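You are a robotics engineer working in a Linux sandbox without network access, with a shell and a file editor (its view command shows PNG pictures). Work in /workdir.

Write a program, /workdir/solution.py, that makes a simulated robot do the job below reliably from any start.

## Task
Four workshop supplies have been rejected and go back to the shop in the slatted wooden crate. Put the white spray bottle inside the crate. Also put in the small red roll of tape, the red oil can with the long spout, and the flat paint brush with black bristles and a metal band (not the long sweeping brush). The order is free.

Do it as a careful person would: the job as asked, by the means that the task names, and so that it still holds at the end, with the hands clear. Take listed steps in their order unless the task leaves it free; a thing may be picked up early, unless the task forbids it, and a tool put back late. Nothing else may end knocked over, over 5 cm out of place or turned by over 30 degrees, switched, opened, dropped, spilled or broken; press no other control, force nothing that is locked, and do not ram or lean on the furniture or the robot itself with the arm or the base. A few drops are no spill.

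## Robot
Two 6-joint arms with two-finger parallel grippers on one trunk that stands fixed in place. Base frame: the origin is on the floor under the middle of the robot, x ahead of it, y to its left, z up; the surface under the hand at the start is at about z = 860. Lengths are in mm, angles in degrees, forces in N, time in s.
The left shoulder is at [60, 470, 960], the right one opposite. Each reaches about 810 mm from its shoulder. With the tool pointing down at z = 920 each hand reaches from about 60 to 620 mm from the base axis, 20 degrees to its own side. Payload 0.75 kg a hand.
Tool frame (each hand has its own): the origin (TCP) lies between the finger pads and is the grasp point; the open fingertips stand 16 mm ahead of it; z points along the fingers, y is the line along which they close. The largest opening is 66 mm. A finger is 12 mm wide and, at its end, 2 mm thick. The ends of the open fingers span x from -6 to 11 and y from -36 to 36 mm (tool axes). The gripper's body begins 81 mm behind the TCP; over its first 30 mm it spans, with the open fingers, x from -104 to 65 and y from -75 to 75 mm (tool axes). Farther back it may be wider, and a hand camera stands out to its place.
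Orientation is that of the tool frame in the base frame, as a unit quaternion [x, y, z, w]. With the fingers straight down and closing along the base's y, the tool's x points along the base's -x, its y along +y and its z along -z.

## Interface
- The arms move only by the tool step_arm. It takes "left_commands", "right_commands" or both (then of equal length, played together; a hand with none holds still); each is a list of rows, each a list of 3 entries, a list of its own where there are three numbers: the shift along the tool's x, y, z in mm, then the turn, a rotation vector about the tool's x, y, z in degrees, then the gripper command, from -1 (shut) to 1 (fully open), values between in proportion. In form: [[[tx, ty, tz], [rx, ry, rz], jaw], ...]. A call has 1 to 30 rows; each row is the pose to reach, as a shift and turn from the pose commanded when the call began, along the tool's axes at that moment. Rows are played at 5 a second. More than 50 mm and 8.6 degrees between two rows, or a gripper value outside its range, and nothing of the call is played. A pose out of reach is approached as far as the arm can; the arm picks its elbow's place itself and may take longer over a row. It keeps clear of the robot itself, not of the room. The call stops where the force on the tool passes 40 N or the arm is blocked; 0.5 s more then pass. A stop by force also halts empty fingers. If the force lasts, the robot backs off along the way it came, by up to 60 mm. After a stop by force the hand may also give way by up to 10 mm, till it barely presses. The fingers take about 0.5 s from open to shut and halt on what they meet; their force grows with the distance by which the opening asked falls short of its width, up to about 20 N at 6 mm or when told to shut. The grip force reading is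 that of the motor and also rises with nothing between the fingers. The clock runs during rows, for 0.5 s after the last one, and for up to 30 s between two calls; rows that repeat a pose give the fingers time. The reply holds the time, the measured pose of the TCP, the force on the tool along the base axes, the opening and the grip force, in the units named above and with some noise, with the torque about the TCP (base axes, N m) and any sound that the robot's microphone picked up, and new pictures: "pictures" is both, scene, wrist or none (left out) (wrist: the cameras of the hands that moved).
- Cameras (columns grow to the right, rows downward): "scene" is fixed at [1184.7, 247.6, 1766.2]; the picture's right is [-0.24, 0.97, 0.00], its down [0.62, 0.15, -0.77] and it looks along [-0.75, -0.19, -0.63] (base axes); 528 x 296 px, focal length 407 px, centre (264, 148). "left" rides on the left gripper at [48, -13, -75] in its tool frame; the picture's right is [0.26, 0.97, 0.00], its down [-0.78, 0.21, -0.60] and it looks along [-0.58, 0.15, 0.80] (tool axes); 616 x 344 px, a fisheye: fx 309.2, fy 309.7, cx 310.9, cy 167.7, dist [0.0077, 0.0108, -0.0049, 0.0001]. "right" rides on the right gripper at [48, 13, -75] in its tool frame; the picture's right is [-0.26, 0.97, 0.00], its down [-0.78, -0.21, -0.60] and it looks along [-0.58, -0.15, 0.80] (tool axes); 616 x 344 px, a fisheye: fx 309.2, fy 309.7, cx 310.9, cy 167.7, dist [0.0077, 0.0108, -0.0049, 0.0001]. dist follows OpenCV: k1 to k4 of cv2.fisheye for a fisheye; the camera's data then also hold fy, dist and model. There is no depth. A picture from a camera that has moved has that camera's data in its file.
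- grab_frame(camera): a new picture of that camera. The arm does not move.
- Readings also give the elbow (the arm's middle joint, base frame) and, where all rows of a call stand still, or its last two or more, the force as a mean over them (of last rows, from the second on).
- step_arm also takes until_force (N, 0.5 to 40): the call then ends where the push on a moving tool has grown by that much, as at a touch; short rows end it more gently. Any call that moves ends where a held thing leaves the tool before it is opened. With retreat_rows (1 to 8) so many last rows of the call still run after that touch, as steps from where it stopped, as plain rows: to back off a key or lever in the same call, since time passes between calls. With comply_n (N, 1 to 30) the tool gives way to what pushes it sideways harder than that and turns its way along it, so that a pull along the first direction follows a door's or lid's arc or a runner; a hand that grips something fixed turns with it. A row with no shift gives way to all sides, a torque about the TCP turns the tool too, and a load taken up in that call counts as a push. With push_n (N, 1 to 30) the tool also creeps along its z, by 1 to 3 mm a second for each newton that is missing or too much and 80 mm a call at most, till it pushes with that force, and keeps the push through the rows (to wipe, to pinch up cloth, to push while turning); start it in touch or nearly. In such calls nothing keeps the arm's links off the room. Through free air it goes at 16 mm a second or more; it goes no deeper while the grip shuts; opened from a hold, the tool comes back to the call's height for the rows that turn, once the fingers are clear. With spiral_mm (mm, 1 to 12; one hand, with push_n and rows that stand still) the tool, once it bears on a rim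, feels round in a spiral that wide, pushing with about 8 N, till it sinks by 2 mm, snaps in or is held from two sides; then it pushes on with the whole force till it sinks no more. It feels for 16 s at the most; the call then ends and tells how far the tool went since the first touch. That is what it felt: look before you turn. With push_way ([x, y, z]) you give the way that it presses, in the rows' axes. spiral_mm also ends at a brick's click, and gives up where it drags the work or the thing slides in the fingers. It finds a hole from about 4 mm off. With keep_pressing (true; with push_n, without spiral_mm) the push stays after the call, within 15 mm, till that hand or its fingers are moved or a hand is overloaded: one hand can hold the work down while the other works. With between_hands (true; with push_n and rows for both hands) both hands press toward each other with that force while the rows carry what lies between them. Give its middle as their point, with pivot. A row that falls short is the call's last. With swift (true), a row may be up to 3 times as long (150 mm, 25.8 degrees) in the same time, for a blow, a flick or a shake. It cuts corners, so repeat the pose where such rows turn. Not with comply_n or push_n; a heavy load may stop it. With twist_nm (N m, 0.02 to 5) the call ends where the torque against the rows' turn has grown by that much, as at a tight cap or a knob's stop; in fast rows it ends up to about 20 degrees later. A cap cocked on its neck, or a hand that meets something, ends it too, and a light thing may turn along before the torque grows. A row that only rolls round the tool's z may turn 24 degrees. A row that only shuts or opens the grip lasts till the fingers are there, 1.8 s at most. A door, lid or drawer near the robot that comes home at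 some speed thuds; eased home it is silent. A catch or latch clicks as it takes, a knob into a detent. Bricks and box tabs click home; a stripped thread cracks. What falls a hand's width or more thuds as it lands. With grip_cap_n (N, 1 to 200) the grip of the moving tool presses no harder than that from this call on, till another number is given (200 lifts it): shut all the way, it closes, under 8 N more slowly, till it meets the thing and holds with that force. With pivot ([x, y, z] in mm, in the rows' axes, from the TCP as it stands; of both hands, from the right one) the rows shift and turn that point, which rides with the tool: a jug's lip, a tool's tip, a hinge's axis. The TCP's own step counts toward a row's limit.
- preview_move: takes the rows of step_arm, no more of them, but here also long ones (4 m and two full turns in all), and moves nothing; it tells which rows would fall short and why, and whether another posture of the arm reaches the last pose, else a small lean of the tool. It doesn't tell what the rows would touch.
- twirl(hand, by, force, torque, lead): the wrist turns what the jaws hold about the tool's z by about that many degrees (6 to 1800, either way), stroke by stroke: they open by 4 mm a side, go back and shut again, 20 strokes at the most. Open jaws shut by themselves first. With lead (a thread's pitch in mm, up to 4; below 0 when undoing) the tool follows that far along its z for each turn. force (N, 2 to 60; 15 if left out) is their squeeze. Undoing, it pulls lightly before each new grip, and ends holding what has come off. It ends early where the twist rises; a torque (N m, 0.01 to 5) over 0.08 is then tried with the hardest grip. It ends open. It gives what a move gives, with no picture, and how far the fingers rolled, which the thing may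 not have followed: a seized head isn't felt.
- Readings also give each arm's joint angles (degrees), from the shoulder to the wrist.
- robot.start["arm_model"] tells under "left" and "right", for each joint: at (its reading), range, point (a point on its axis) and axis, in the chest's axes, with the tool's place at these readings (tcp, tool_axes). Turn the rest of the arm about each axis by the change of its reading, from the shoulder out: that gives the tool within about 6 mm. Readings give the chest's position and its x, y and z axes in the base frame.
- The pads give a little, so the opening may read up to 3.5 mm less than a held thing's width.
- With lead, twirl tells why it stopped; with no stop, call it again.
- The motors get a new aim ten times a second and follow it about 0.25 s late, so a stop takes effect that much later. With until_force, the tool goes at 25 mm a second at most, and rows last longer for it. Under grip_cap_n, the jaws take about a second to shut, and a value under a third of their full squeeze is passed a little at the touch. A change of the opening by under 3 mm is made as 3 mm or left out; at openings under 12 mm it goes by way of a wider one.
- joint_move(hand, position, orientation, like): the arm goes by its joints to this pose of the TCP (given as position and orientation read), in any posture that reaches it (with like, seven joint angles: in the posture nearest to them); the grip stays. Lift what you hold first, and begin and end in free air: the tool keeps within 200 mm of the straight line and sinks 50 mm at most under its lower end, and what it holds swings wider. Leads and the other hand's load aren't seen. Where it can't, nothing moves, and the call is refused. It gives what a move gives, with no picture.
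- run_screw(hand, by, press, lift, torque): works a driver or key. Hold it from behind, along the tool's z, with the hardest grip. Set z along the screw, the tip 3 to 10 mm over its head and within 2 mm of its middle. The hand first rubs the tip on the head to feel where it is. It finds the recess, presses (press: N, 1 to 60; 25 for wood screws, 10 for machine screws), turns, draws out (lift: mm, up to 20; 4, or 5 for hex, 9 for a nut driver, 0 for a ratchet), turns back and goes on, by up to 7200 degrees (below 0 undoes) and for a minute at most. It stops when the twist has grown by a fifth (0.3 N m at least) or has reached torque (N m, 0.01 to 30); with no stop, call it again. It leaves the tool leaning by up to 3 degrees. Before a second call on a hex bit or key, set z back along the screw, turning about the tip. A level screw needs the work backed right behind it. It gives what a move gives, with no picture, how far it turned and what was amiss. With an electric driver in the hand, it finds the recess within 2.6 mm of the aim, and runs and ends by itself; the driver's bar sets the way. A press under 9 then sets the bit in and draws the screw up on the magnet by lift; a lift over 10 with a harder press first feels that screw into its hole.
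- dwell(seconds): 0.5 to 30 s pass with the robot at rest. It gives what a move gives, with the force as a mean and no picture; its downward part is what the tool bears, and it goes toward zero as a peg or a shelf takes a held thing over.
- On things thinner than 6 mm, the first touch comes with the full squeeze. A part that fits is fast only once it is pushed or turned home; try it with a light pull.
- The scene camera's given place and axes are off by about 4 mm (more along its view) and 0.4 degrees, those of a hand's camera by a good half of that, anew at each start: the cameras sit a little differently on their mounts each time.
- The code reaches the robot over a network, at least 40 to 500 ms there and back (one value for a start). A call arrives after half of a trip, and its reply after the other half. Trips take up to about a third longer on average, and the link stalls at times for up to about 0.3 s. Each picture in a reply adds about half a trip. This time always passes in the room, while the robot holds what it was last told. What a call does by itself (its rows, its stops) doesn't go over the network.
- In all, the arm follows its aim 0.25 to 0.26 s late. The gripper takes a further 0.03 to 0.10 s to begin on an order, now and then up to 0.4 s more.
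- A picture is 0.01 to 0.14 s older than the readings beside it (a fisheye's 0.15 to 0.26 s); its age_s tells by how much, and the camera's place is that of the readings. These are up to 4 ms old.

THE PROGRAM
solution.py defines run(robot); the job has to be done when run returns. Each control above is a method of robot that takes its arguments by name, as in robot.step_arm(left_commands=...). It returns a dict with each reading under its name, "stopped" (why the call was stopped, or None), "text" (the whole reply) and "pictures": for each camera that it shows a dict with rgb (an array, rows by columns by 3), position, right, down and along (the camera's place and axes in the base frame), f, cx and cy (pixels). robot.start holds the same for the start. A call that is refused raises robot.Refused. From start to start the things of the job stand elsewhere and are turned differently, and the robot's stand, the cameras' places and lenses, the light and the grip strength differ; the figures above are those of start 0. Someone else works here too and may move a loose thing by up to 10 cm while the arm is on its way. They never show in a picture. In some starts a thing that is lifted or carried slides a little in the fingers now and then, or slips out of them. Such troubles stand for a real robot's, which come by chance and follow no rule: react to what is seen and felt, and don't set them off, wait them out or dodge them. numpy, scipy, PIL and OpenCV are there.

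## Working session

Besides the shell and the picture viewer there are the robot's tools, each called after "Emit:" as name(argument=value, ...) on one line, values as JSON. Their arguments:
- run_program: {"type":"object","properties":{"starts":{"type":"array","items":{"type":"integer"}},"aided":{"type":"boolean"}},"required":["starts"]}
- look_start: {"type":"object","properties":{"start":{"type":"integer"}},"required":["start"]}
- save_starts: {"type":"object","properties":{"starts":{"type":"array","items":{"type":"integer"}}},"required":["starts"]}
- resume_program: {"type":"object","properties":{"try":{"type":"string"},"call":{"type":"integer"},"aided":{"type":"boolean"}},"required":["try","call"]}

Start 0 reads:
time: 0.0
left_position: [300.5, 470.3, 1158.0]
left_orientation: [0.001, 1.0, 0.0, -0.003]
left_force: [0.1, -0.1, 0.2]
left_moment: [-0.02, 0.0, 0.01]
left_grip_width: 65.9
left_finger_force: 0.1
left_joint angles: [-0.1, -19.2, 0.0, 90.8, 0.0, 108.9, -0.2]
left_elbow: [17.1, 470.0, 1262.9]
right_position: [300.7, -469.7, 1158.5]
right_orientation: [-0.002, 1.0, 0.001, -0.002]
right_force: [0.2, -0.7, -0.6]
right_moment: [-0.01, 0.01, 0.03]
right_grip_width: 65.9
right_finger_force: 0.1
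right_joint angles: [0.0, -19.2, 0.0, 90.7, 0.1, 108.9, -0.2]
right_elbow: [16.9, -470.0, 1263.0]
chest position: [-0.1, -0.1, 960.0]
chest axes: [[1.0, 0.0, 0.0], [0.0, 1.0, 0.0], [0.0, 0.0, 1.0]]
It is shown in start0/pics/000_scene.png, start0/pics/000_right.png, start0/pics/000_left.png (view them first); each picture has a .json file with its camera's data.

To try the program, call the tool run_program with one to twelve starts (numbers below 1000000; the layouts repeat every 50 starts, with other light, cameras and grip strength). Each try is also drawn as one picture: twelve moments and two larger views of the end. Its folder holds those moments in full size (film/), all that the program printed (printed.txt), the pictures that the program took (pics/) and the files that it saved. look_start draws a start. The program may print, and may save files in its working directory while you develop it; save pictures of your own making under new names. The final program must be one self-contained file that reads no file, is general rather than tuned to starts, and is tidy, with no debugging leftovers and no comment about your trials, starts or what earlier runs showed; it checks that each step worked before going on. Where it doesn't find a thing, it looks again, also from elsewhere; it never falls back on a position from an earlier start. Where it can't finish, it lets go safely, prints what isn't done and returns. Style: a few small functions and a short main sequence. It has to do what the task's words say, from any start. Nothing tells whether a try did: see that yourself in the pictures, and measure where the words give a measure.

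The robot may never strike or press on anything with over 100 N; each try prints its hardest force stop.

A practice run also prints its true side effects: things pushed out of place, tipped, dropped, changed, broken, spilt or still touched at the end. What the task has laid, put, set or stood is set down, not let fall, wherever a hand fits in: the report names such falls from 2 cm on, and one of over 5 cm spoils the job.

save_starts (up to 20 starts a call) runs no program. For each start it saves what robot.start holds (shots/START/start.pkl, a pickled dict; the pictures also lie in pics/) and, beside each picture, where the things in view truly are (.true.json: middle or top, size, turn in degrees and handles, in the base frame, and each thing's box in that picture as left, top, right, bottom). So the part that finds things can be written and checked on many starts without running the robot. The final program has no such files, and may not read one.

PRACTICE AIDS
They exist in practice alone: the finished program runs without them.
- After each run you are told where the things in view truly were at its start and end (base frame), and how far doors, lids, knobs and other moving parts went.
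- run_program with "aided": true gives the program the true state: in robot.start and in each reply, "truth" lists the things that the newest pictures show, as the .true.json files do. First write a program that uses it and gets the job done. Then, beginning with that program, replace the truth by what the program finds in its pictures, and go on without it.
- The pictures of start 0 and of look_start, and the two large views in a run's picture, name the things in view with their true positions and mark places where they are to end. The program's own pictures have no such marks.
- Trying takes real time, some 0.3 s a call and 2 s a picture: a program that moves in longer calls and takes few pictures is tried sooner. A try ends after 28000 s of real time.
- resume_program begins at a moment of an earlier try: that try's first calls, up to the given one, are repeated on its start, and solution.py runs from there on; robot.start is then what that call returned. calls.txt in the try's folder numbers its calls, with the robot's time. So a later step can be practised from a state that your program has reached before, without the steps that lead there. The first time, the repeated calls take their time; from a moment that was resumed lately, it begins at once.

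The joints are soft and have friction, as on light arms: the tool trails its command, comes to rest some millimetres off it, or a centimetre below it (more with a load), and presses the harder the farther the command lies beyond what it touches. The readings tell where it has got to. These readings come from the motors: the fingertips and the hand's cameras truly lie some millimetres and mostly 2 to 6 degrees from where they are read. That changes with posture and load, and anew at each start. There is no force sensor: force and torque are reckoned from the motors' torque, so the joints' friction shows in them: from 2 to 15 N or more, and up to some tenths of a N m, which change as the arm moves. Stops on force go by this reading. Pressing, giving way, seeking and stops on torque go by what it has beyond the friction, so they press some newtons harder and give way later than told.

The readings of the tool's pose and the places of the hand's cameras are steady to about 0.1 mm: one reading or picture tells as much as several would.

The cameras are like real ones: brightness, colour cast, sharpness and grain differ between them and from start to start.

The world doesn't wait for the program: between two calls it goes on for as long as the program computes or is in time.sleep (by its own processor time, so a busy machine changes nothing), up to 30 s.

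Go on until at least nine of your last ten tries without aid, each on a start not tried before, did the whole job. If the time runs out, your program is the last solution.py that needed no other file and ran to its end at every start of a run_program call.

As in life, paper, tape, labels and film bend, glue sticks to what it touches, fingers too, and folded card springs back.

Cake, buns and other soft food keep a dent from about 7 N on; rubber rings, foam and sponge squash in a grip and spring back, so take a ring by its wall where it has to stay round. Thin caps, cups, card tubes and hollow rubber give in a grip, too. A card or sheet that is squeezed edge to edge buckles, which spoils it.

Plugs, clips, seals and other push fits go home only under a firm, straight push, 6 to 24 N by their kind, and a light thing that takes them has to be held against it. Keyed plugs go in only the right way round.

```bash
cd /workdir; ls -laR . | head -50; cat start0/pics/*.json; nproc; free -g; python3 -V; pip list 2>/dev/null
```

```text
.:
total 16
drwxr-xr-x  4 agent agent 4096 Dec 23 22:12 .
drwxr-xr-x 22 root  root  4096 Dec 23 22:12 ..
drwxr-xr-x  2 agent agent 4096 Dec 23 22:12 pics
drwxr-xr-x  3 agent agent 4096 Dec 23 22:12 start0

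./pics:
total 8
drwxr-xr-x 2 agent agent 4096 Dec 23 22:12 .
drwxr-xr-x 4 agent agent 4096 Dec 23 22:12 ..

./start0:
total 12
drwxr-xr-x 3 agent agent 4096 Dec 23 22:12 .
drwxr-xr-x 4 agent agent 4096 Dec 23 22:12 ..
drwxr-xr-x 2 agent agent 4096 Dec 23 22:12 pics

./start0/pics:
total 836
drwxr-xr-x 2 agent agent   4096 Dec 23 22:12 .
drwxr-xr-x 3 agent agent   4096 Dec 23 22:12 ..
-rw-r--r-- 1 agent agent    270 Jan  1  1970 000_left.json
-rw-r--r-- 1 agent agent 279399 Jan  1  1970 000_left.png
-rw-r--r-- 1 agent agent    274 Jan  1  1970 000_right.json
-rw-r--r-- 1 agent agent 314109 Jan  1  1970 000_right.png
-rw-r--r-- 1 agent agent    197 Jan  1  1970 000_scene.json
-rw-r--r-- 1 agent agent 235866 Jan  1  1970 000_scene.png
{"position": [253.5, 457.9, 1233.2], "right": [-0.2534, 0.9673, 0.0028], "down": [0.7809, 0.2029, 0.5908], "along": [0.571, 0.152, -0.8068], "f": 309.2, "cx": 310.9, "cy": 167.7, "fy": 309.7, "dist": [0.0077, 0.0108, -0.0049, 0.0001], "model": "fisheye", "age_s": 0.245}{"position": [253.0, -457.5, 1233.8], "right": [0.2542, 0.9672, 0.0023], "down": [0.7793, -0.2062, 0.5918], "along": [0.5728, -0.1485, -0.8061], "f": 309.2, "cx": 310.9, "cy": 167.7, "fy": 309.7, "dist": [0.0077, 0.0108, -0.0049, 0.0001], "model": "fisheye", "age_s": 0.211}{"position": [1184.7, 247.6, 1766.2], "right": [-0.2406, 0.9706, 0.0], "down": [0.6153, 0.1525, -0.7734], "along": [-0.7507, -0.1861, -0.6339], "f": 406.6, "cx": 264.0, "cy": 148.0, "age_s": 0.083}2
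               total        used        free      shared  buff/cache   available
Mem:               3           0           3           0           0           3
Swap:              0           0           0
Python 3.13.15
```

View /workdir/start0/pics/000_scene.png

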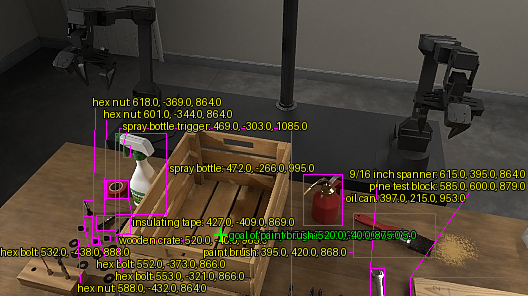

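View /workdir/start0/pics/000_left.png

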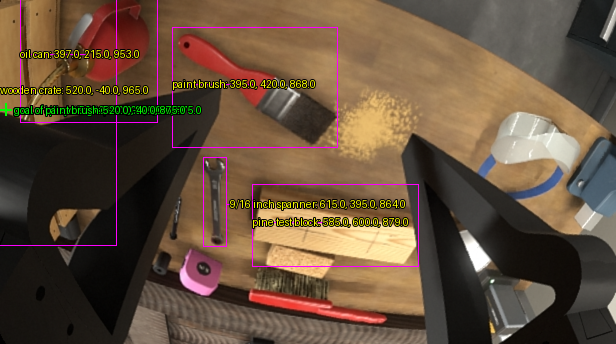

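View /workdir/start0/pics/000_right.png

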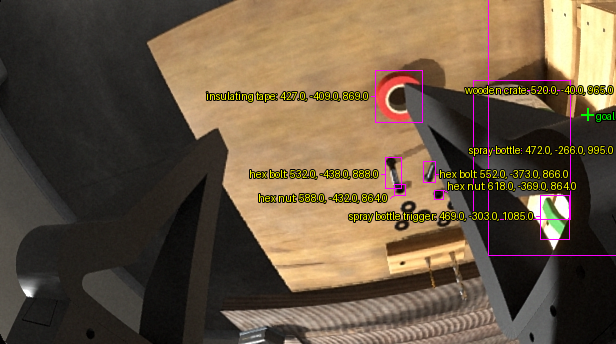

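Emit:
save_starts(starts=[0,1,2,3,4,5,6,7,8,9,10,11,12,13,14,15,16,17,18,19])

```text
shots/0: start.pkl, pics/000_scene.true.json, pics/000_right.true.json, pics/000_left.true.json
shots/1: start.pkl, pics/000_scene.true.json, pics/000_right.true.json, pics/000_left.true.json
shots/2: start.pkl, pics/000_scene.true.json, pics/000_right.true.json, pics/000_left.true.json
shots/3: start.pkl, pics/000_scene.true.json, pics/000_right.true.json, pics/000_left.true.json
shots/4: start.pkl, pics/000_scene.true.json, pics/000_right.true.json, pics/000_left.true.json
shots/5: start.pkl, pics/000_scene.true.json, pics/000_right.true.json, pics/000_left.true.json
shots/6: start.pkl, pics/000_scene.true.json, pics/000_right.true.json, pics/000_left.true.json
shots/7: start.pkl, pics/000_scene.true.json, pics/000_right.true.json, pics/000_left.true.json
shots/8: start.pkl, pics/000_scene.true.json, pics/000_right.true.json, pics/000_left.true.json
shots/9: start.pkl, pics/000_scene.true.json, pics/000_right.true.json, pics/000_left.true.json
shots/10: start.pkl, pics/000_scene.true.json, pics/000_right.true.json, pics/000_left.true.json
shots/11: start.pkl, pics/000_scene.true.json, pics/000_right.true.json, pics/000_left.true.json
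shots/12: start.pkl, pics/000_scene.true.json, pics/000_right.true.json, pics/000_left.true.json
shots/13: start.pkl, pics/000_scene.true.json, pics/000_right.true.json, pics/000_left.true.json
shots/14: start.pkl, pics/000_scene.true.json, pics/000_right.true.json, pics/000_left.true.json
shots/15: start.pkl, pics/000_scene.true.json, pics/000_right.true.json, pics/000_left.true.json
shots/16: start.pkl, pics/000_scene.true.json, pics/000_right.true.json, pics/000_left.true.json
shots/17: start.pkl, pics/000_scene.true.json, pics/000_right.true.json, pics/000_left.true.json
shots/18: start.pkl, pics/000_scene.true.json, pics/000_right.true.json, pics/000_left.true.json
shots/19: start.pkl, pics/000_scene.true.json, pics/000_right.true.json, pics/000_left.true.json
```

```bash
cd /workdir; python3 -c "
import numpy, scipy, cv2, PIL
print(numpy.__version__, scipy.__version__, cv2.__version__, PIL.__version__)
import pkgutil
print([m.name for m in pkgutil.iter_modules() if 'site-packages' in str(m.module_finder)])
"; which gcc g++ cc
```

```text
2.3.5 1.16.1 4.12.0 12.3.0
['OpenGL', 'PIL', 'absl', 'etils', 'fsspec', 'glfw', 'importlib_resources', 'mujoco', 'numpy', 'scipy', 'typing_extensions', 'zipp']which: no gcc in (/usr/local/sbin:/usr/local/bin:/usr/sbin:/usr/bin:/sbin:/bin)
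which: no g++ in (/usr/local/sbin:/usr/local/bin:/usr/sbin:/usr/bin:/sbin:/bin)
which: no cc in (/usr/local/sbin:/usr/local/bin:/usr/sbin:/usr/bin:/sbin:/bin)
```

```bash
cd /workdir; ls -R shots/0; cat shots/0/pics/000_scene.true.json; echo; python3 -c "
import pickle
s=pickle.load(open('shots/0/start.pkl','rb'))
for k,v in s.items():
    if k=='pictures':
        for c,p in v.items(): print(c,{a:(b if a!='rgb' else b.shape) for a,b in p.items()})
    else: print(k,':',v)
"
```

```text
shots/0:
pics
start.pkl

shots/0/pics:
000_left.json
000_left.png
000_left.true.json
000_right.json
000_right.png
000_right.true.json
000_scene.json
000_scene.png
000_scene.true.json
{"time_s": 0.0, "things": [{"name": "spray bottle", "centre": [472.0, -266.0, 995.0], "size": [111.0, 58.0, 270.0], "yaw": 86.0, "tilt": 0, "foot_top_z": [860.0, 1130.0], "box": [115, 133, 166, 214]}, {"name": "wooden crate", "centre": [520.0, -40.0, 965.0], "size": [400.0, 300.0, 210.0], "yaw": -180.0, "tilt": 0, "foot_top_z": [860.0, 1070.0], "handles": [[715.0, -40.0, 1063.0], [324.0, -40.0, 1063.0]], "box": [119, 128, 291, 296]}, {"name": "insulating tape", "centre": [427.0, -409.0, 869.0], "size": [62.0, 62.0, 19.0], "yaw": 158.0, "tilt": 0, "foot_top_z": [860.0, 879.0], "box": [106, 180, 128, 198]}, {"name": "oil can", "centre": [397.0, 215.0, 953.0], "size": [186.0, 78.0, 186.0], "yaw": 153.0, "tilt": 0, "foot_top_z": [860.0, 1046.0], "handles": [[316.0, 256.0, 920.0]], "box": [303, 174, 342, 225]}, {"name": "paint brush", "centre": [395.0, 420.0, 868.0], "size": [220.0, 51.0, 17.0], "yaw": 71.0, "tilt": 0, "foot_top_z": [860.0, 877.0], "handles": [[374.0, 359.0, 868.0]], "box": [353, 213, 435, 257]}, {"name": "spray bottle trigger", "centre": [469.0, -303.0, 1085.0], "handles": [[469.0, -310.0, 1080.0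]], "moves": "turns", "axis": [1.0, -0.07, 0.0], "pivot": [469.0, -299.0, 1108.0], "now": -0.0, "shut_open": [0.0, 20.0], "box": [123, 145, 130, 157]}, {"name": "hex bolt", "centre": [532.0, -438.0, 888.0], "size": [17.0, 14.0, 57.0], "yaw": -163.0, "tilt": 0, "foot_top_z": [860.0, 917.0], "box": [83, 200, 93, 216]}, {"name": "hex bolt", "centre": [552.0, -373.0, 866.0], "size": [17.0, 14.0, 57.0], "yaw": -109.0, "tilt": 93, "foot_top_z": [854.0, 878.0], "box": [96, 215, 115, 230]}, {"name": "hex bolt", "centre": [553.0, -321.0, 866.0], "size": [17.0, 14.0, 57.0], "yaw": 83.0, "tilt": 93, "foot_top_z": [854.0, 878.0], "box": [115, 217, 130, 234]}, {"name": "hex nut", "centre": [588.0, -432.0, 864.0], "size": [17.0, 14.0, 8.0], "yaw": 180.0, "tilt": 0, "foot_top_z": [860.0, 868.0], "box": [77, 225, 84, 231]}, {"name": "pine test block", "centre": [585.0, 600.0, 879.0], "size": [89.0, 270.0, 38.0], "yaw": -177.0, "tilt": 0, "foot_top_z": [860.0, 898.0], "box": [410, 277, 528, 296]}, {"name": "9/16 inch spanner", "centre": [615.0, 395.0, 864.0], "size": [187.0, 33.0, 10.0], "yaw": -172.0, "tilt": 1, "foot_top_z": [858.0, 870.0], "handles": [[614.0, 395.0, 864.0]], "box": [370, 268, 384, 296]}, {"name": "hex nut", "centre": [601.0, -344.0, 864.0], "size": [17.0, 14.0, 8.0], "yaw": -134.0, "tilt": 0, "foot_top_z": [860.0, 868.0], "box": [103, 235, 110, 241]}, {"name": "hex nut", "centre": [618.0, -369.0, 864.0], "size": [17.0, 14.0, 8.0], "yaw": -157.0, "tilt": 0, "foot_top_z": [860.0, 868.0], "box": [92, 238, 98, 244]}]}
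stopped : None
text : time: 0.0
left_position: [300.5, 470.3, 1158.0]
left_orientation: [0.001, 1.0, 0.0, -0.003]
left_force: [0.1, -0.1, 0.2]
left_moment: [-0.02, 0.0, 0.01]
left_grip_width: 65.9
left_finger_force: 0.1
left_joint angles: [-0.1, -19.2, 0.0, 90.8, 0.0, 108.9, -0.2]
left_elbow: [17.1, 470.0, 1262.9]
right_position: [300.7, -469.7, 1158.5]
right_orientation: [-0.002, 1.0, 0.001, -0.002]
right_force: [0.2, -0.7, -0.6]
right_moment: [-0.01, 0.01, 0.03]
right_grip_width: 65.9
right_finger_force: 0.1
right_joint angles: [0.0, -19.2, 0.0, 90.7, 0.1, 108.9, -0.2]
right_elbow: [16.9, -470.0, 1263.0]
chest position: [-0.1, -0.1, 960.0]
chest axes: [[1.0, 0.0, 0.0], [0.0, 1.0, 0.0], [0.0, 0.0, 1.0]]
time : 0.0
left_position : [300.5, 470.3, 1158.0]
left_orientation : [0.001, 1.0, 0.0, -0.003]
left_force : [0.1, -0.1, 0.2]
left_moment : [-0.02, 0.0, 0.01]
left_grip_width : 65.9
left_finger_force : 0.1
left_joint angles : [-0.1, -19.2, 0.0, 90.8, 0.0, 108.9, -0.2]
left_elbow : [17.1, 470.0, 1262.9]
right_position : [300.7, -469.7, 1158.5]
right_orientation : [-0.002, 1.0, 0.001, -0.002]
right_force : [0.2, -0.7, -0.6]
right_moment : [-0.01, 0.01, 0.03]
right_grip_width : 65.9
right_finger_force : 0.1
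right_joint angles : [0.0, -19.2, 0.0, 90.7, 0.1, 108.9, -0.2]
right_elbow : [16.9, -470.0, 1263.0]
chest position : [-0.1, -0.1, 960.0]
chest axes : [[1.0, 0.0, 0.0], [0.0, 1.0, 0.0], [0.0, 0.0, 1.0]]
scene {'position': array([1184.7,  247.6, 1766.2]), 'right': array([-0.2406,  0.9706,  0.    ]), 'down': array([ 0.6153,  0.1525, -0.7734]), 'along': array([-0.7507, -0.1861, -0.6339]), 'f': 406.6, 'cx': 264.0, 'cy': 148.0, 'age_s': 0.083, 'rgb': (296, 528, 3)}
right {'position': array([ 253. , -457.5, 1233.8]), 'right': array([0.2542, 0.9672, 0.0023]), 'down': array([ 0.7793, -0.2062,  0.5918]), 'along': array([ 0.5728, -0.1485, -0.8061]), 'f': 309.2, 'cx': 310.9, 'cy': 167.7, 'fy': 309.7, 'dist': array([ 0.0077,  0.0108, -0.0049,  0.0001]), 'model': 'fisheye', 'age_s': 0.211, 'rgb': (344, 616, 3)}
left {'position': array([ 253.5,  457.9, 1233.2]), 'right': array([-0.2534,  0.9673,  0.0028]), 'down': array([0.7809, 0.2029, 0.5908]), 'along': array([ 0.571 ,  0.152 , -0.8068]), 'f': 309.2, 'cx': 310.9, 'cy': 167.7, 'fy': 309.7, 'dist': array([ 0.0077,  0.0108, -0.0049,  0.0001]), 'model': 'fisheye', 'age_s': 0.245, 'rgb': (344, 616, 3)}
arm_model : {'left': {'at': [-0.12, -19.22, 0.0, 90.78, 0.02, 108.91, -0.24], 'range': [[-175.0, 175.0], [-104.0, 70.0], [0.0, 0.0], [2.0, 178.0], [-175.0, 175.0], [-105.0, 126.0], [-175.0, 175.0]], 'point': [[60.0, 470.0, -48.0], [60.0, 470.0, 0.0], [60.0, 470.0, 0.0], [17.5, 469.9, 302.9], [207.2, 470.3, 366.1], [302.1, 470.5, 397.8], [301.2, 470.5, 293.0]], 'axis': [[0.0, 0.0, -1.0], [-0.0022, 1.0, 0.0], [0.0, 0.0, 0.0], [-0.0022, 1.0, 0.0], [-0.9487, -0.002, -0.3162], [-0.002, 1.0, -0.0004], [0.0083, 0.0004, 1.0]], 'slides': [False, False, False, False, False, False, False], 'tcp': [300.5, 470.4, 198.0], 'tool_axes': [[-1.0, 0.0013, 0.0075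], [0.0013, 1.0, -0.0004], [-0.0075, -0.0004, -1.0]]}, 'right': {'at': [-0.04, -19.25, 0.0, 90.7, 0.13, 108.88, -0.22], 'range': [[-175.0, 175.0], [-104.0, 70.0], [0.0, 0.0], [2.0, 178.0], [-175.0, 175.0], [-105.0, 126.0], [-175.0, 175.0]], 'point': [[60.0, -470.0, -48.1], [60.0, -470.0, 0.0], [60.0, -470.0, 0.0], [17.3, -470.0, 302.9], [206.9, -470.1, 366.5], [301.8, -470.2, 398.3], [301.1, -469.9, 293.5]], 'axis': [[0.0, 0.0, 1.0], [0.0006, 1.0, 0.0], [0.0, 0.0, 0.0], [0.0006, 1.0, 0.0], [0.9481, -0.0006, 0.3181], [-0.0001, 1.0, 0.0022], [-0.0058, 0.0022, -1.0]], 'slides': [False, False, False, False, False, False, False], 'tcp': [300.7, -469.7, 198.5], 'tool_axes': [[-1.0, -0.0032, 0.005], [-0.0032, 1.0, 0.0022], [-0.0051, 0.0022, -1.0]]}}
```

Emit:
save_starts(starts=[20,21,22,23,24,25,26,27,28,29,30,31,32,33,34,35,36,37,38,39])

```text
shots/20: start.pkl, pics/000_scene.true.json, pics/000_right.true.json, pics/000_left.true.json
shots/21: start.pkl, pics/000_scene.true.json, pics/000_right.true.json, pics/000_left.true.json
shots/22: start.pkl, pics/000_scene.true.json, pics/000_right.true.json, pics/000_left.true.json
shots/23: start.pkl, pics/000_scene.true.json, pics/000_right.true.json, pics/000_left.true.json
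shots/24: start.pkl, pics/000_scene.true.json, pics/000_right.true.json, pics/000_left.true.json
shots/25: start.pkl, pics/000_scene.true.json, pics/000_right.true.json, pics/000_left.true.json
shots/26: start.pkl, pics/000_scene.true.json, pics/000_right.true.json, pics/000_left.true.json
shots/27: start.pkl, pics/000_scene.true.json, pics/000_right.true.json, pics/000_left.true.json
shots/28: start.pkl, pics/000_scene.true.json, pics/000_right.true.json, pics/000_left.true.json
shots/29: start.pkl, pics/000_scene.true.json, pics/000_right.true.json, pics/000_left.true.json
shots/30: start.pkl, pics/000_scene.true.json, pics/000_right.true.json, pics/000_left.true.json
shots/31: start.pkl, pics/000_scene.true.json, pics/000_right.true.json, pics/000_left.true.json
shots/32: start.pkl, pics/000_scene.true.json, pics/000_right.true.json, pics/000_left.true.json
shots/33: start.pkl, pics/000_scene.true.json, pics/000_right.true.json, pics/000_left.true.json
shots/34: start.pkl, pics/000_scene.true.json, pics/000_right.true.json, pics/000_left.true.json
shots/35: start.pkl, pics/000_scene.true.json, pics/000_right.true.json, pics/000_left.true.json
shots/36: start.pkl, pics/000_scene.true.json, pics/000_right.true.json, pics/000_left.true.json
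shots/37: start.pkl, pics/000_scene.true.json, pics/000_right.true.json, pics/000_left.true.json
shots/38: start.pkl, pics/000_scene.true.json, pics/000_right.true.json, pics/000_left.true.json
shots/39: start.pkl, pics/000_scene.true.json, pics/000_right.true.json, pics/000_left.true.json
```

```bash
cd /workdir; mkdir -p dev view; cat > dev/lib0.py <<'E'
import pickle, json, numpy as np, cv2
def load(n):
    return pickle.load(open(f'/workdir/shots/{n}/start.pkl','rb'))
def truth(n):
    T={}
    for c in ('scene','left','right'):
        for t in json.load(open(f'/workdir/shots/{n}/pics/000_{c}.true.json'))['things']:
            T.setdefault(t['name'],t)
    return T
def sheet(ims,cols,name,scale=1):
    h=max(i.shape[0] for i in ims); w=max(i.shape[1] for i in ims)
    rows=(len(ims)+cols-1)//cols
    S=np.zeros((rows*h,cols*w,3),np.uint8)
    for k,i in enumerate(ims):
        S[k//cols*h:k//cols*h+i.shape[0],k%cols*w:k%cols*w+i.shape[1]]=i
    if scale!=1: S=cv2.resize(S,None,fx=scale,fy=scale,interpolation=cv2.INTER_CUBIC)
    cv2.imwrite(f'/workdir/view/{name}.png',S[...,::-1])
E
python3 -c "
import sys; sys.path.insert(0,'dev')
from lib0 import *
for n in range(20):
    T=truth(n); s=load(n)
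    print(n, s['left_position'], s['chest position'], s['pictures']['scene']['position'], s['pictures']['scene']['f'])
    for k in ['wooden crate','spray bottle','insulating tape','oil can','paint brush']:
        t=T.get(k)
        print('    ',k, t and (t['centre'],t['size'],t['yaw'],t['tilt'],t['foot_top_z']))
ims=[]
for n in range(12):
    i=load(n)['pictures']['scene']['rgb'].copy(); cv2.putText(i,str(n),(5,20),0,.7,(255,255,0),2); ims.append(i)
sheet(ims,3,'a')
"
```

```text
0 [300.5, 470.3, 1158.0] [-0.1, -0.1, 960.0] [1184.7  247.6 1766.2] 406.6
     wooden crate ([520.0, -40.0, 965.0], [400.0, 300.0, 210.0], -180.0, 0, [860.0, 1070.0])
     spray bottle ([472.0, -266.0, 995.0], [111.0, 58.0, 270.0], 86.0, 0, [860.0, 1130.0])
     insulating tape ([427.0, -409.0, 869.0], [62.0, 62.0, 19.0], 158.0, 0, [860.0, 879.0])
     oil can ([397.0, 215.0, 953.0], [186.0, 78.0, 186.0], 153.0, 0, [860.0, 1046.0])
     paint brush ([395.0, 420.0, 868.0], [220.0, 51.0, 17.0], 71.0, 0, [860.0, 877.0])
1 [300.8, 470.3, 1157.8] [0.1, 0.1, 959.9] [ 953.7  144.8 1972.8] 406.6
     wooden crate ([470.0, -90.0, 965.0], [400.0, 300.0, 210.0], -180.0, 0, [860.0, 1070.0])
     spray bottle ([338.0, -323.0, 995.0], [111.0, 58.0, 270.0], 143.0, 0, [860.0, 1130.0])
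     insulating tape ([430.0, -562.0, 869.0], [62.0, 62.0, 19.0], -96.0, 0, [860.0, 879.0])
     oil can ([358.0, 167.0, 953.0], [186.0, 78.0, 186.0], -175.0, 0, [860.0, 1046.0])
     paint brush ([319.0, 371.0, 868.0], [220.0, 51.0, 17.0], -26.0, 0, [860.0, 877.0])
2 [300.6, 469.7, 1158.0] [-0.1, 0.0, 960.1] [1074.8  342.4 1838.9] 402.9
     wooden crate ([470.0, -40.0, 965.0], [400.0, 300.0, 210.0], -180.0, 0, [860.0, 1070.0])
     spray bottle ([388.0, -312.0, 995.0], [111.0, 58.0, 270.0], 36.0, 0, [860.0, 1130.0])
     insulating tape ([377.0, -461.0, 869.0], [62.0, 62.0, 19.0], 63.0, 0, [860.0, 879.0])
     oil can ([437.0, 206.0, 953.0], [186.0, 78.0, 186.0], 32.0, 0, [860.0, 1046.0])
     paint brush ([361.0, 429.0, 868.0], [220.0, 51.0, 17.0], 79.0, 0, [860.0, 877.0])
3 [300.5, 470.2, 1158.0] [-0.1, -0.1, 960.1] [ 769.3  568.8 1994.8] 295.2
     wooden crate ([470.0, 60.0, 965.0], [400.0, 300.0, 210.0], -180.0, 0, [860.0, 1070.0])
     spray bottle ([327.0, -175.0, 995.0], [111.0, 58.0, 270.0], 7.0, 0, [860.0, 1130.0])
     insulating tape ([349.0, -452.0, 869.0], [62.0, 62.0, 19.0], -35.0, 0, [860.0, 879.0])
     oil can ([403.0, 321.0, 953.0], [186.0, 78.0, 186.0], 16.0, 0, [860.0, 1046.0])
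     paint brush ([374.0, 517.0, 868.0], [220.0, 51.0, 17.0], 78.0, 0, [860.0, 877.0])
4 [300.3, 470.5, 1158.4] [0.1, 0.1, 959.9] [1177.4  -77.7 1715.7] 406.6
     wooden crate ([470.0, -90.0, 965.0], [400.0, 300.0, 210.0], -180.0, 0, [860.0, 1070.0])
     spray bottle ([402.0, -330.0, 995.0], [111.0, 58.0, 270.0], -132.0, 0, [860.0, 1130.0])
     insulating tape ([318.0, -456.0, 869.0], [62.0, 62.0, 19.0], 44.0, 0, [860.0, 879.0])
     oil can ([328.0, 156.0, 953.0], [186.0, 78.0, 186.0], 174.0, 0, [860.0, 1046.0])
     paint brush ([342.0, 361.0, 868.0], [220.0, 51.0, 17.0], -126.0, 0, [860.0, 877.0])
5 [300.0, 470.3, 1157.7] [0.0, 0.1, 960.0] [1301.3  204.8 1645. ] 406.6
     wooden crate ([520.0, 10.0, 965.0], [400.0, 300.0, 210.0], -180.0, 0, [860.0, 1070.0])
     spray bottle ([347.0, -270.0, 995.0], [111.0, 58.0, 270.0], 171.0, 0, [860.0, 1130.0])
     insulating tape ([451.0, -344.0, 869.0], [62.0, 62.0, 19.0], -1.0, 0, [860.0, 879.0])
     oil can ([393.0, 263.0, 953.0], [186.0, 78.0, 186.0], -170.0, 0, [860.0, 1046.0])
     paint brush ([387.0, 480.0, 868.0], [220.0, 51.0, 17.0], 128.0, 0, [860.0, 877.0])
6 [300.4, 469.7, 1157.9] [0.1, 0.1, 960.0] [1039.2 -613.3 1701.2] 323.4
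     wooden crate ([520.0, -40.0, 965.0], [400.0, 300.0, 210.0], -180.0, 0, [860.0, 1070.0])
     spray bottle ([362.0, -276.0, 995.0], [111.0, 58.0, 270.0], 160.0, 0, [860.0, 1130.0])
     insulating tape ([488.0, -535.0, 869.0], [62.0, 62.0, 19.0], -82.0, 0, [860.0, 879.0])
     oil can ([499.0, 248.0, 953.0], [186.0, 78.0, 186.0], 107.0, 0, [860.0, 1046.0])
     paint brush ([302.0, 332.0, 868.0], [220.0, 51.0, 17.0], 112.0, 0, [860.0, 877.0])
7 [300.6, 469.4, 1158.0] [0.2, 0.0, 960.0] [1049.7  158.2 1854.1] 406.6
     wooden crate ([470.0, -90.0, 965.0], [400.0, 300.0, 210.0], -180.0, 0, [860.0, 1070.0])
     spray bottle ([281.0, -362.0, 995.0], [111.0, 58.0, 270.0], 158.0, 0, [860.0, 1130.0])
     insulating tape ([374.0, -508.0, 869.0], [62.0, 62.0, 19.0], -147.0, 0, [860.0, 879.0])
     oil can ([439.0, 204.0, 953.0], [186.0, 78.0, 186.0], -171.0, 0, [860.0, 1046.0])
     paint brush ([274.0, 213.0, 868.0], [220.0, 51.0, 17.0], -92.0, 0, [860.0, 877.0])
8 [300.3, 470.3, 1157.8] [0.0, 0.0, 959.9] [ 795.7  605.5 1774.9] 371.3
     wooden crate ([394.0, -89.0, 965.0], [400.0, 300.0, 210.0], 2.0, 0, [860.0, 1070.0])
     spray bottle ([401.0, -350.0, 995.0], [111.0, 58.0, 270.0], 177.0, 0, [860.0, 1130.0])
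     insulating tape ([383.0, -607.0, 869.0], [62.0, 62.0, 19.0], 73.0, 0, [860.0, 879.0])
     oil can ([427.0, 220.0, 953.0], [186.0, 78.0, 186.0], -150.0, 0, [860.0, 1046.0])
     paint brush ([254.0, 253.0, 868.0], [220.0, 51.0, 17.0], 106.0, 0, [860.0, 877.0])
9 [300.7, 469.9, 1158.0] [-0.1, 0.1, 959.9] [1032.3   33.8 1949.9] 406.6
     wooden crate ([434.0, -21.0, 965.0], [400.0, 300.0, 210.0], 5.0, 0, [860.0, 1070.0])
     spray bottle ([361.0, -268.0, 995.0], [111.0, 58.0, 270.0], 180.0, 0, [860.0, 1130.0])
     insulating tape ([485.0, -505.0, 869.0], [62.0, 62.0, 19.0], 61.0, 0, [860.0, 879.0])
     oil can ([454.0, 238.0, 953.0], [186.0, 78.0, 186.0], -175.0, 0, [860.0, 1046.0])
     paint brush ([350.0, 419.0, 868.0], [220.0, 51.0, 17.0], -93.0, 0, [860.0, 877.0])
10 [300.1, 470.2, 1158.1] [0.1, 0.2, 959.8] [1136.3  402.1 1637. ] 369.2
     wooden crate ([470.0, -40.0, 965.0], [400.0, 300.0, 210.0], -180.0, 0, [860.0, 1070.0])
     spray bottle ([337.0, -298.0, 995.0], [111.0, 58.0, 270.0], -109.0, 0, [860.0, 1130.0])
     insulating tape ([460.0, -500.0, 869.0], [62.0, 62.0, 19.0], -2.0, 0, [860.0, 879.0])
     oil can ([347.0, 209.0, 953.0], [186.0, 78.0, 186.0], 175.0, 0, [860.0, 1046.0])
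     paint brush ([341.0, 394.0, 868.0], [220.0, 51.0, 17.0], -177.0, 0, [860.0, 877.0])
11 [300.4, 469.9, 1157.6] [-0.2, 0.0, 960.1] [1142.1   69.6 1761.6] 406.2
     wooden crate ([449.0, -26.0, 965.0], [400.0, 300.0, 210.0], 172.0, 0, [860.0, 1070.0])
     spray bottle ([332.0, -297.0, 995.0], [111.0, 58.0, 270.0], -3.0, 0, [860.0, 1130.0])
     insulating tape ([300.0, -381.0, 869.0], [62.0, 62.0, 19.0], 82.0, 0, [860.0, 879.0])
     oil can ([449.0, 231.0, 953.0], [186.0, 78.0, 186.0], 176.0, 0, [860.0, 1046.0])
     paint brush ([344.0, 399.0, 868.0], [220.0, 51.0, 17.0], -54.0, 0, [860.0, 877.0])
12 [300.5, 470.0, 1157.6] [-0.1, -0.0, 960.0] [1157.6  795.1 2000. ] 406.6
     wooden crate ([513.0, 34.0, 965.0], [400.0, 300.0, 210.0], -4.0, 0, [860.0, 1070.0])
     spray bottle ([438.0, -326.0, 995.0], [111.0, 58.0, 270.0], -114.0, 0, [860.0, 1130.0])
     insulating tape ([325.0, -362.0, 869.0], [62.0, 62.0, 19.0], 110.0, 0, [860.0, 879.0])
     oil can ([438.0, 257.0, 953.0], [186.0, 78.0, 186.0], -4.0, 0, [860.0, 1046.0])
     paint brush ([331.0, 445.0, 868.0], [220.0, 51.0, 17.0], 103.0, 0, [860.0, 877.0])
13 [300.0, 469.7, 1158.6] [-0.0, -0.1, 959.9] [1049.1    6.2 1966.3] 406.6
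     wooden crate ([520.0, 10.0, 965.0], [400.0, 300.0, 210.0], -180.0, 0, [860.0, 1070.0])
     spray bottle ([337.0, -270.0, 995.0], [111.0, 58.0, 270.0], -139.0, 0, [860.0, 1130.0])
     insulating tape ([472.0, -477.0, 869.0], [62.0, 62.0, 19.0], -172.0, 0, [860.0, 879.0])
     oil can ([455.0, 239.0, 953.0], [186.0, 78.0, 186.0], -19.0, 0, [860.0, 1046.0])
     paint brush ([344.0, 473.0, 868.0], [220.0, 51.0, 17.0], -71.0, 0, [860.0, 877.0])
14 [300.5, 470.2, 1157.9] [0.1, 0.2, 960.1] [1172.2   37.9 1600.2] 406.6
     wooden crate ([470.0, -40.0, 965.0], [400.0, 300.0, 210.0], -180.0, 0, [860.0, 1070.0])
     spray bottle ([421.0, -429.0, 995.0], [111.0, 58.0, 270.0], -94.0, 0, [860.0, 1130.0])
     insulating tape ([311.0, -337.0, 869.0], [62.0, 62.0, 19.0], -163.0, 0, [860.0, 879.0])
     oil can ([410.0, 183.0, 953.0], [186.0, 78.0, 186.0], 11.0, 0, [860.0, 1046.0])
     paint brush ([350.0, 312.0, 868.0], [220.0, 51.0, 17.0], -8.0, 0, [860.0, 877.0])
15 [300.4, 470.0, 1157.6] [-0.1, 0.1, 960.0] [1118.3 -308.9 1795.6] 406.6
     wooden crate ([470.0, 60.0, 965.0], [400.0, 300.0, 210.0], -180.0, 0, [860.0, 1070.0])
     spray bottle ([311.0, -207.0, 995.0], [111.0, 58.0, 270.0], 169.0, 0, [860.0, 1130.0])
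     insulating tape ([348.0, -445.0, 869.0], [62.0, 62.0, 19.0], 147.0, 0, [860.0, 879.0])
     oil can ([415.0, 334.0, 953.0], [186.0, 78.0, 186.0], 1.0, 0, [860.0, 1046.0])
     paint brush ([302.0, 550.0, 868.0], [220.0, 51.0, 17.0], -113.0, 0, [860.0, 877.0])
16 [300.4, 470.4, 1157.5] [0.0, -0.2, 960.1] [1257.   146.5 1647.5] 406.6
     wooden crate ([410.0, -7.0, 965.0], [400.0, 300.0, 210.0], -2.0, 0, [860.0, 1070.0])
     spray bottle ([374.0, -335.0, 995.0], [111.0, 58.0, 270.0], 68.0, 0, [860.0, 1130.0])
     insulating tape ([407.0, -533.0, 869.0], [62.0, 62.0, 19.0], -132.0, 0, [860.0, 879.0])
     oil can ([440.0, 220.0, 953.0], [186.0, 78.0, 186.0], -180.0, 0, [860.0, 1046.0])
     paint brush ([332.0, 412.0, 868.0], [220.0, 51.0, 17.0], -95.0, 0, [860.0, 877.0])
17 [300.6, 470.5, 1157.9] [0.1, -0.1, 960.0] [1220.2  -26.  1824.4] 406.6
     wooden crate ([520.0, -90.0, 965.0], [400.0, 300.0, 210.0], -180.0, 0, [860.0, 1070.0])
     spray bottle ([427.0, -330.0, 995.0], [111.0, 58.0, 270.0], 124.0, 0, [860.0, 1130.0])
     insulating tape ([496.0, -582.0, 869.0], [62.0, 62.0, 19.0], 144.0, 0, [860.0, 879.0])
     oil can ([442.0, 128.0, 953.0], [186.0, 78.0, 186.0], 174.0, 0, [860.0, 1046.0])
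     paint brush ([380.0, 350.0, 868.0], [220.0, 51.0, 17.0], -134.0, 0, [860.0, 877.0])
18 [300.2, 470.3, 1158.1] [-0.0, 0.1, 960.0] [ 833.2  455.9 1910. ] 344.9
     wooden crate ([462.0, -65.0, 965.0], [400.0, 300.0, 210.0], 177.0, 0, [860.0, 1070.0])
     spray bottle ([336.0, -300.0, 995.0], [111.0, 58.0, 270.0], 130.0, 0, [860.0, 1130.0])
     insulating tape ([366.0, -538.0, 869.0], [62.0, 62.0, 19.0], -26.0, 0, [860.0, 879.0])
     oil can ([423.0, 168.0, 953.0], [186.0, 78.0, 186.0], 166.0, 0, [860.0, 1046.0])
     paint brush ([332.0, 359.0, 868.0], [220.0, 51.0, 17.0], -115.0, 0, [860.0, 877.0])
19 [300.3, 470.4, 1157.6] [-0.1, -0.0, 960.0] [1192.7  115.5 1662. ] 406.6
     wooden crate ([470.0, -40.0, 965.0], [400.0, 300.0, 210.0], -180.0, 0, [860.0, 1070.0])
     spray bottle ([360.0, -263.0, 995.0], [111.0, 58.0, 270.0], 9.0, 0, [860.0, 1130.0])
     insulating tape ([252.0, -400.0, 869.0], [62.0, 62.0, 19.0], 171.0, 0, [860.0, 879.0])
     oil can ([341.0, 208.0, 953.0], [186.0, 78.0, 186.0], -150.0, 0, [860.0, 1046.0])
     paint brush ([324.0, 410.0, 868.0], [220.0, 51.0, 17.0], -54.0, 0, [860.0, 877.0])
```

View /workdir/view/a.png

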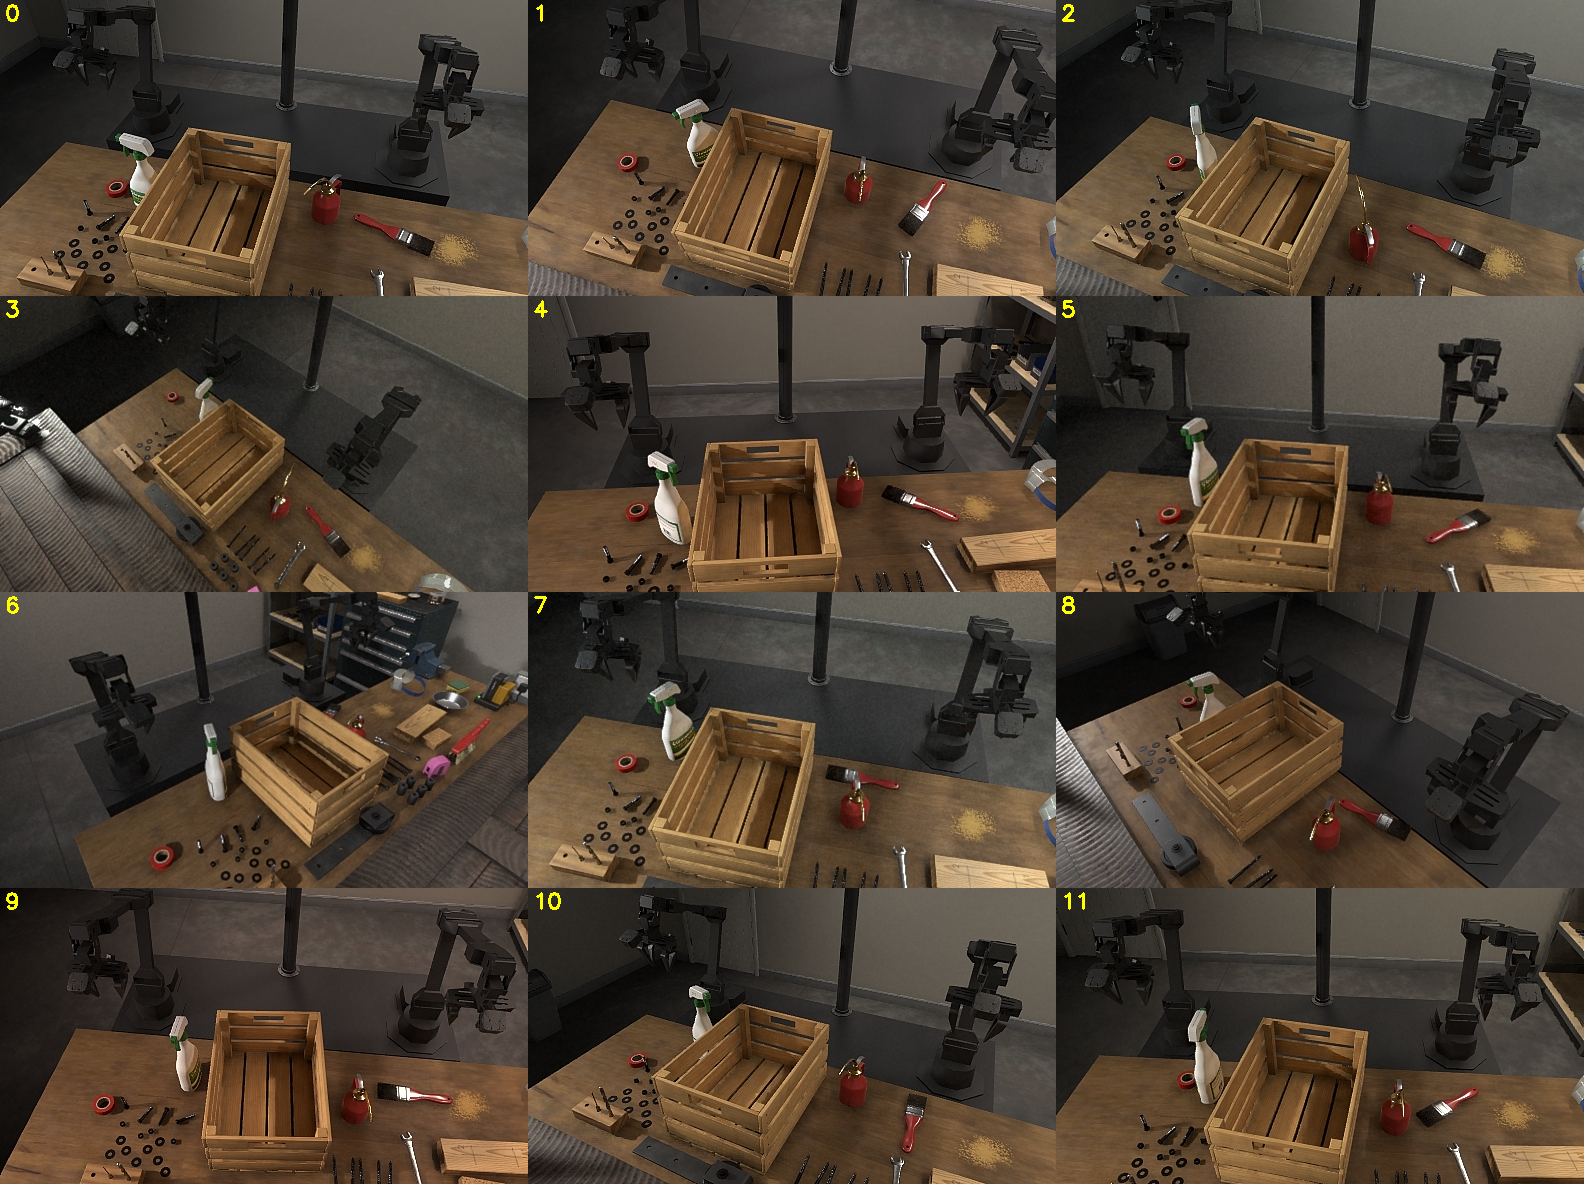

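```bash
cd /workdir; python3 -c "
import sys; sys.path.insert(0,'dev')
from lib0 import *
for n in range(40):
    T=truth(n); s=load(n)
    print(n, end=' ')
    for k in ['wooden crate','spray bottle','insulating tape','oil can','paint brush']:
        t=T.get(k)
        print('|', t and '%4d %4d %4d'%(t['centre'][0],t['centre'][1],t['yaw']),end=' ')
    print(T['wooden crate']['foot_top_z'])
print(set(k for n in range(40) for k in truth(n)))
ims=[]
for n in range(12,40):
    i=load(n)['pictures']['scene']['rgb'].copy(); cv2.putText(i,str(n),(5,20),0,.7,(255,255,0),2); ims.append(i)
sheet(ims[:15],3,'a')
sheet(ims[15:],3,'b')
"
```

```text
0 |  520  -40 -180 |  472 -266   86 |  427 -409  158 |  397  215  153 |  395  420   71 [860.0, 1070.0]
1 |  470  -90 -180 |  338 -323  143 |  430 -562  -96 |  358  167 -175 |  319  371  -26 [860.0, 1070.0]
2 |  470  -40 -180 |  388 -312   36 |  377 -461   63 |  437  206   32 |  361  429   79 [860.0, 1070.0]
3 |  470   60 -180 |  327 -175    7 |  349 -452  -35 |  403  321   16 |  374  517   78 [860.0, 1070.0]
4 |  470  -90 -180 |  402 -330 -132 |  318 -456   44 |  328  156  174 |  342  361 -126 [860.0, 1070.0]
5 |  520   10 -180 |  347 -270  171 |  451 -344   -1 |  393  263 -170 |  387  480  128 [860.0, 1070.0]
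6 |  520  -40 -180 |  362 -276  160 |  488 -535  -82 |  499  248  107 |  302  332  112 [860.0, 1070.0]
7 |  470  -90 -180 |  281 -362  158 |  374 -508 -147 |  439  204 -171 |  274  213  -92 [860.0, 1070.0]
8 |  394  -89    2 |  401 -350  177 |  383 -607   73 |  427  220 -150 |  254  253  106 [860.0, 1070.0]
9 |  434  -21    5 |  361 -268  180 |  485 -505   61 |  454  238 -175 |  350  419  -93 [860.0, 1070.0]
10 |  470  -40 -180 |  337 -298 -109 |  460 -500   -2 |  347  209  175 |  341  394 -177 [860.0, 1070.0]
11 |  449  -26  172 |  332 -297   -3 |  300 -381   82 |  449  231  176 |  344  399  -54 [860.0, 1070.0]
12 |  513   34   -4 |  438 -326 -114 |  325 -362  110 |  438  257   -4 |  331  445  103 [860.0, 1070.0]
13 |  520   10 -180 |  337 -270 -139 |  472 -477 -172 |  455  239  -19 |  344  473  -71 [860.0, 1070.0]
14 |  470  -40 -180 |  421 -429  -94 |  311 -337 -163 |  410  183   11 |  350  312   -8 [860.0, 1070.0]
15 |  470   60 -180 |  311 -207  169 |  348 -445  147 |  415  334    1 |  302  550 -113 [860.0, 1070.0]
16 |  410   -7   -2 |  374 -335   68 |  407 -533 -132 |  440  220 -180 |  332  412  -95 [860.0, 1070.0]
17 |  520  -90 -180 |  427 -330  124 |  496 -582  144 |  442  128  174 |  380  350 -134 [860.0, 1070.0]
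18 |  462  -65  177 |  336 -300  130 |  366 -538  -26 |  423  168  166 |  332  359 -115 [860.0, 1070.0]
19 |  470  -40 -180 |  360 -263    9 |  252 -400  171 |  341  208 -150 |  324  410  -54 [860.0, 1070.0]
20 |  351   29 -174 |  383 -262  115 |  275 -346   78 |  413  301  164 |  322  458  -12 [860.0, 1070.0]
21 |  470   60 -180 |  348 -166  -50 |  306 -311  -28 |  321  287  -14 |  383  498   98 [860.0, 1070.0]
22 |  520  -40 -180 |  368 -298  -80 |  352 -459   83 |  542  241  -85 |  418  399 -110 [860.0, 1070.0]
23 |  470   60 -180 |  413 -187   98 |  332 -375  147 |  415  316  -27 |  321  513  -40 [860.0, 1070.0]
24 |  384  -12    3 |  292 -264    5 |  413 -494  102 |  400  218 -179 |  317  439  -58 [860.0, 1070.0]
25 |  520  -90 -180 |  327 -374  -37 |  469 -425  -73 |  476  161  -35 |  350  310  172 [860.0, 1070.0]
26 |  470  -90 -180 |  313 -394    1 |  396 -531   26 |  419  156  -14 |  404  357  -95 [860.0, 1070.0]
27 |  470  -40 -180 |  287 -370  -23 |  419 -445 -157 |  496  235   90 |  299  373   85 [860.0, 1070.0]
28 |  363   47    0 |  319 -242 -106 |  362 -435  -80 |  440  270 -180 |  378  469   76 [860.0, 1070.0]
29 |  470  -40 -180 |  357 -295  103 |  353 -415 -112 |  413  202   -5 |  326  400   64 [860.0, 1070.0]
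30 |  470   10 -180 |  385 -221  113 |  361 -406   92 |  393  238  165 |  292  437 -126 [860.0, 1070.0]
31 |  461   -8 -179 |  403 -250  167 |  392 -519  173 |  398  251  -18 |  346  443 -113 [860.0, 1070.0]
32 |  470  -90 -180 |  378 -443  163 |  385 -596  -56 |  379  166 -155 |  291  368  -91 [860.0, 1070.0]
33 |  455  -71 -178 |  347 -279 -173 |  305 -485 -163 |  348  148    3 |  379  366   76 [860.0, 1070.0]
34 |  549  -36    0 |  427 -298   98 |  499 -436  -58 |  443  172 -178 |  415  383   -3 [860.0, 1070.0]
35 |  477  -11   -1 |  427 -250   48 |  413 -395  123 |  462  252   16 |  352  442 -173 [860.0, 1070.0]
36 |  470  -40 -180 |  403 -269  104 |  293 -328  -59 |  393  223   88 |  255  285 -104 [860.0, 1070.0]
37 |  518    2  176 |  374 -244  172 |  334 -391   48 |  501  234 -177 |  368  470 -111 [860.0, 1070.0]
38 |  517   41    0 |  336 -232   65 |  365 -404   81 |  456  297  155 |  390  459  -23 [860.0, 1070.0]
39 |  470  -40 -180 |  335 -327 -108 |  426 -562  -12 |  407  188  174 |  347  385  -35 [860.0, 1070.0]
{'insulating tape', 'pine test block', 'sanding block', 'wooden crate', 'spray bottle trigger', 'flat washer', 'lag screw', '9/16 inch spanner', 'spray bottle', 'hex bolt', 'hex nut', 'paint brush', 'safety goggles', 'oil can'}
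```

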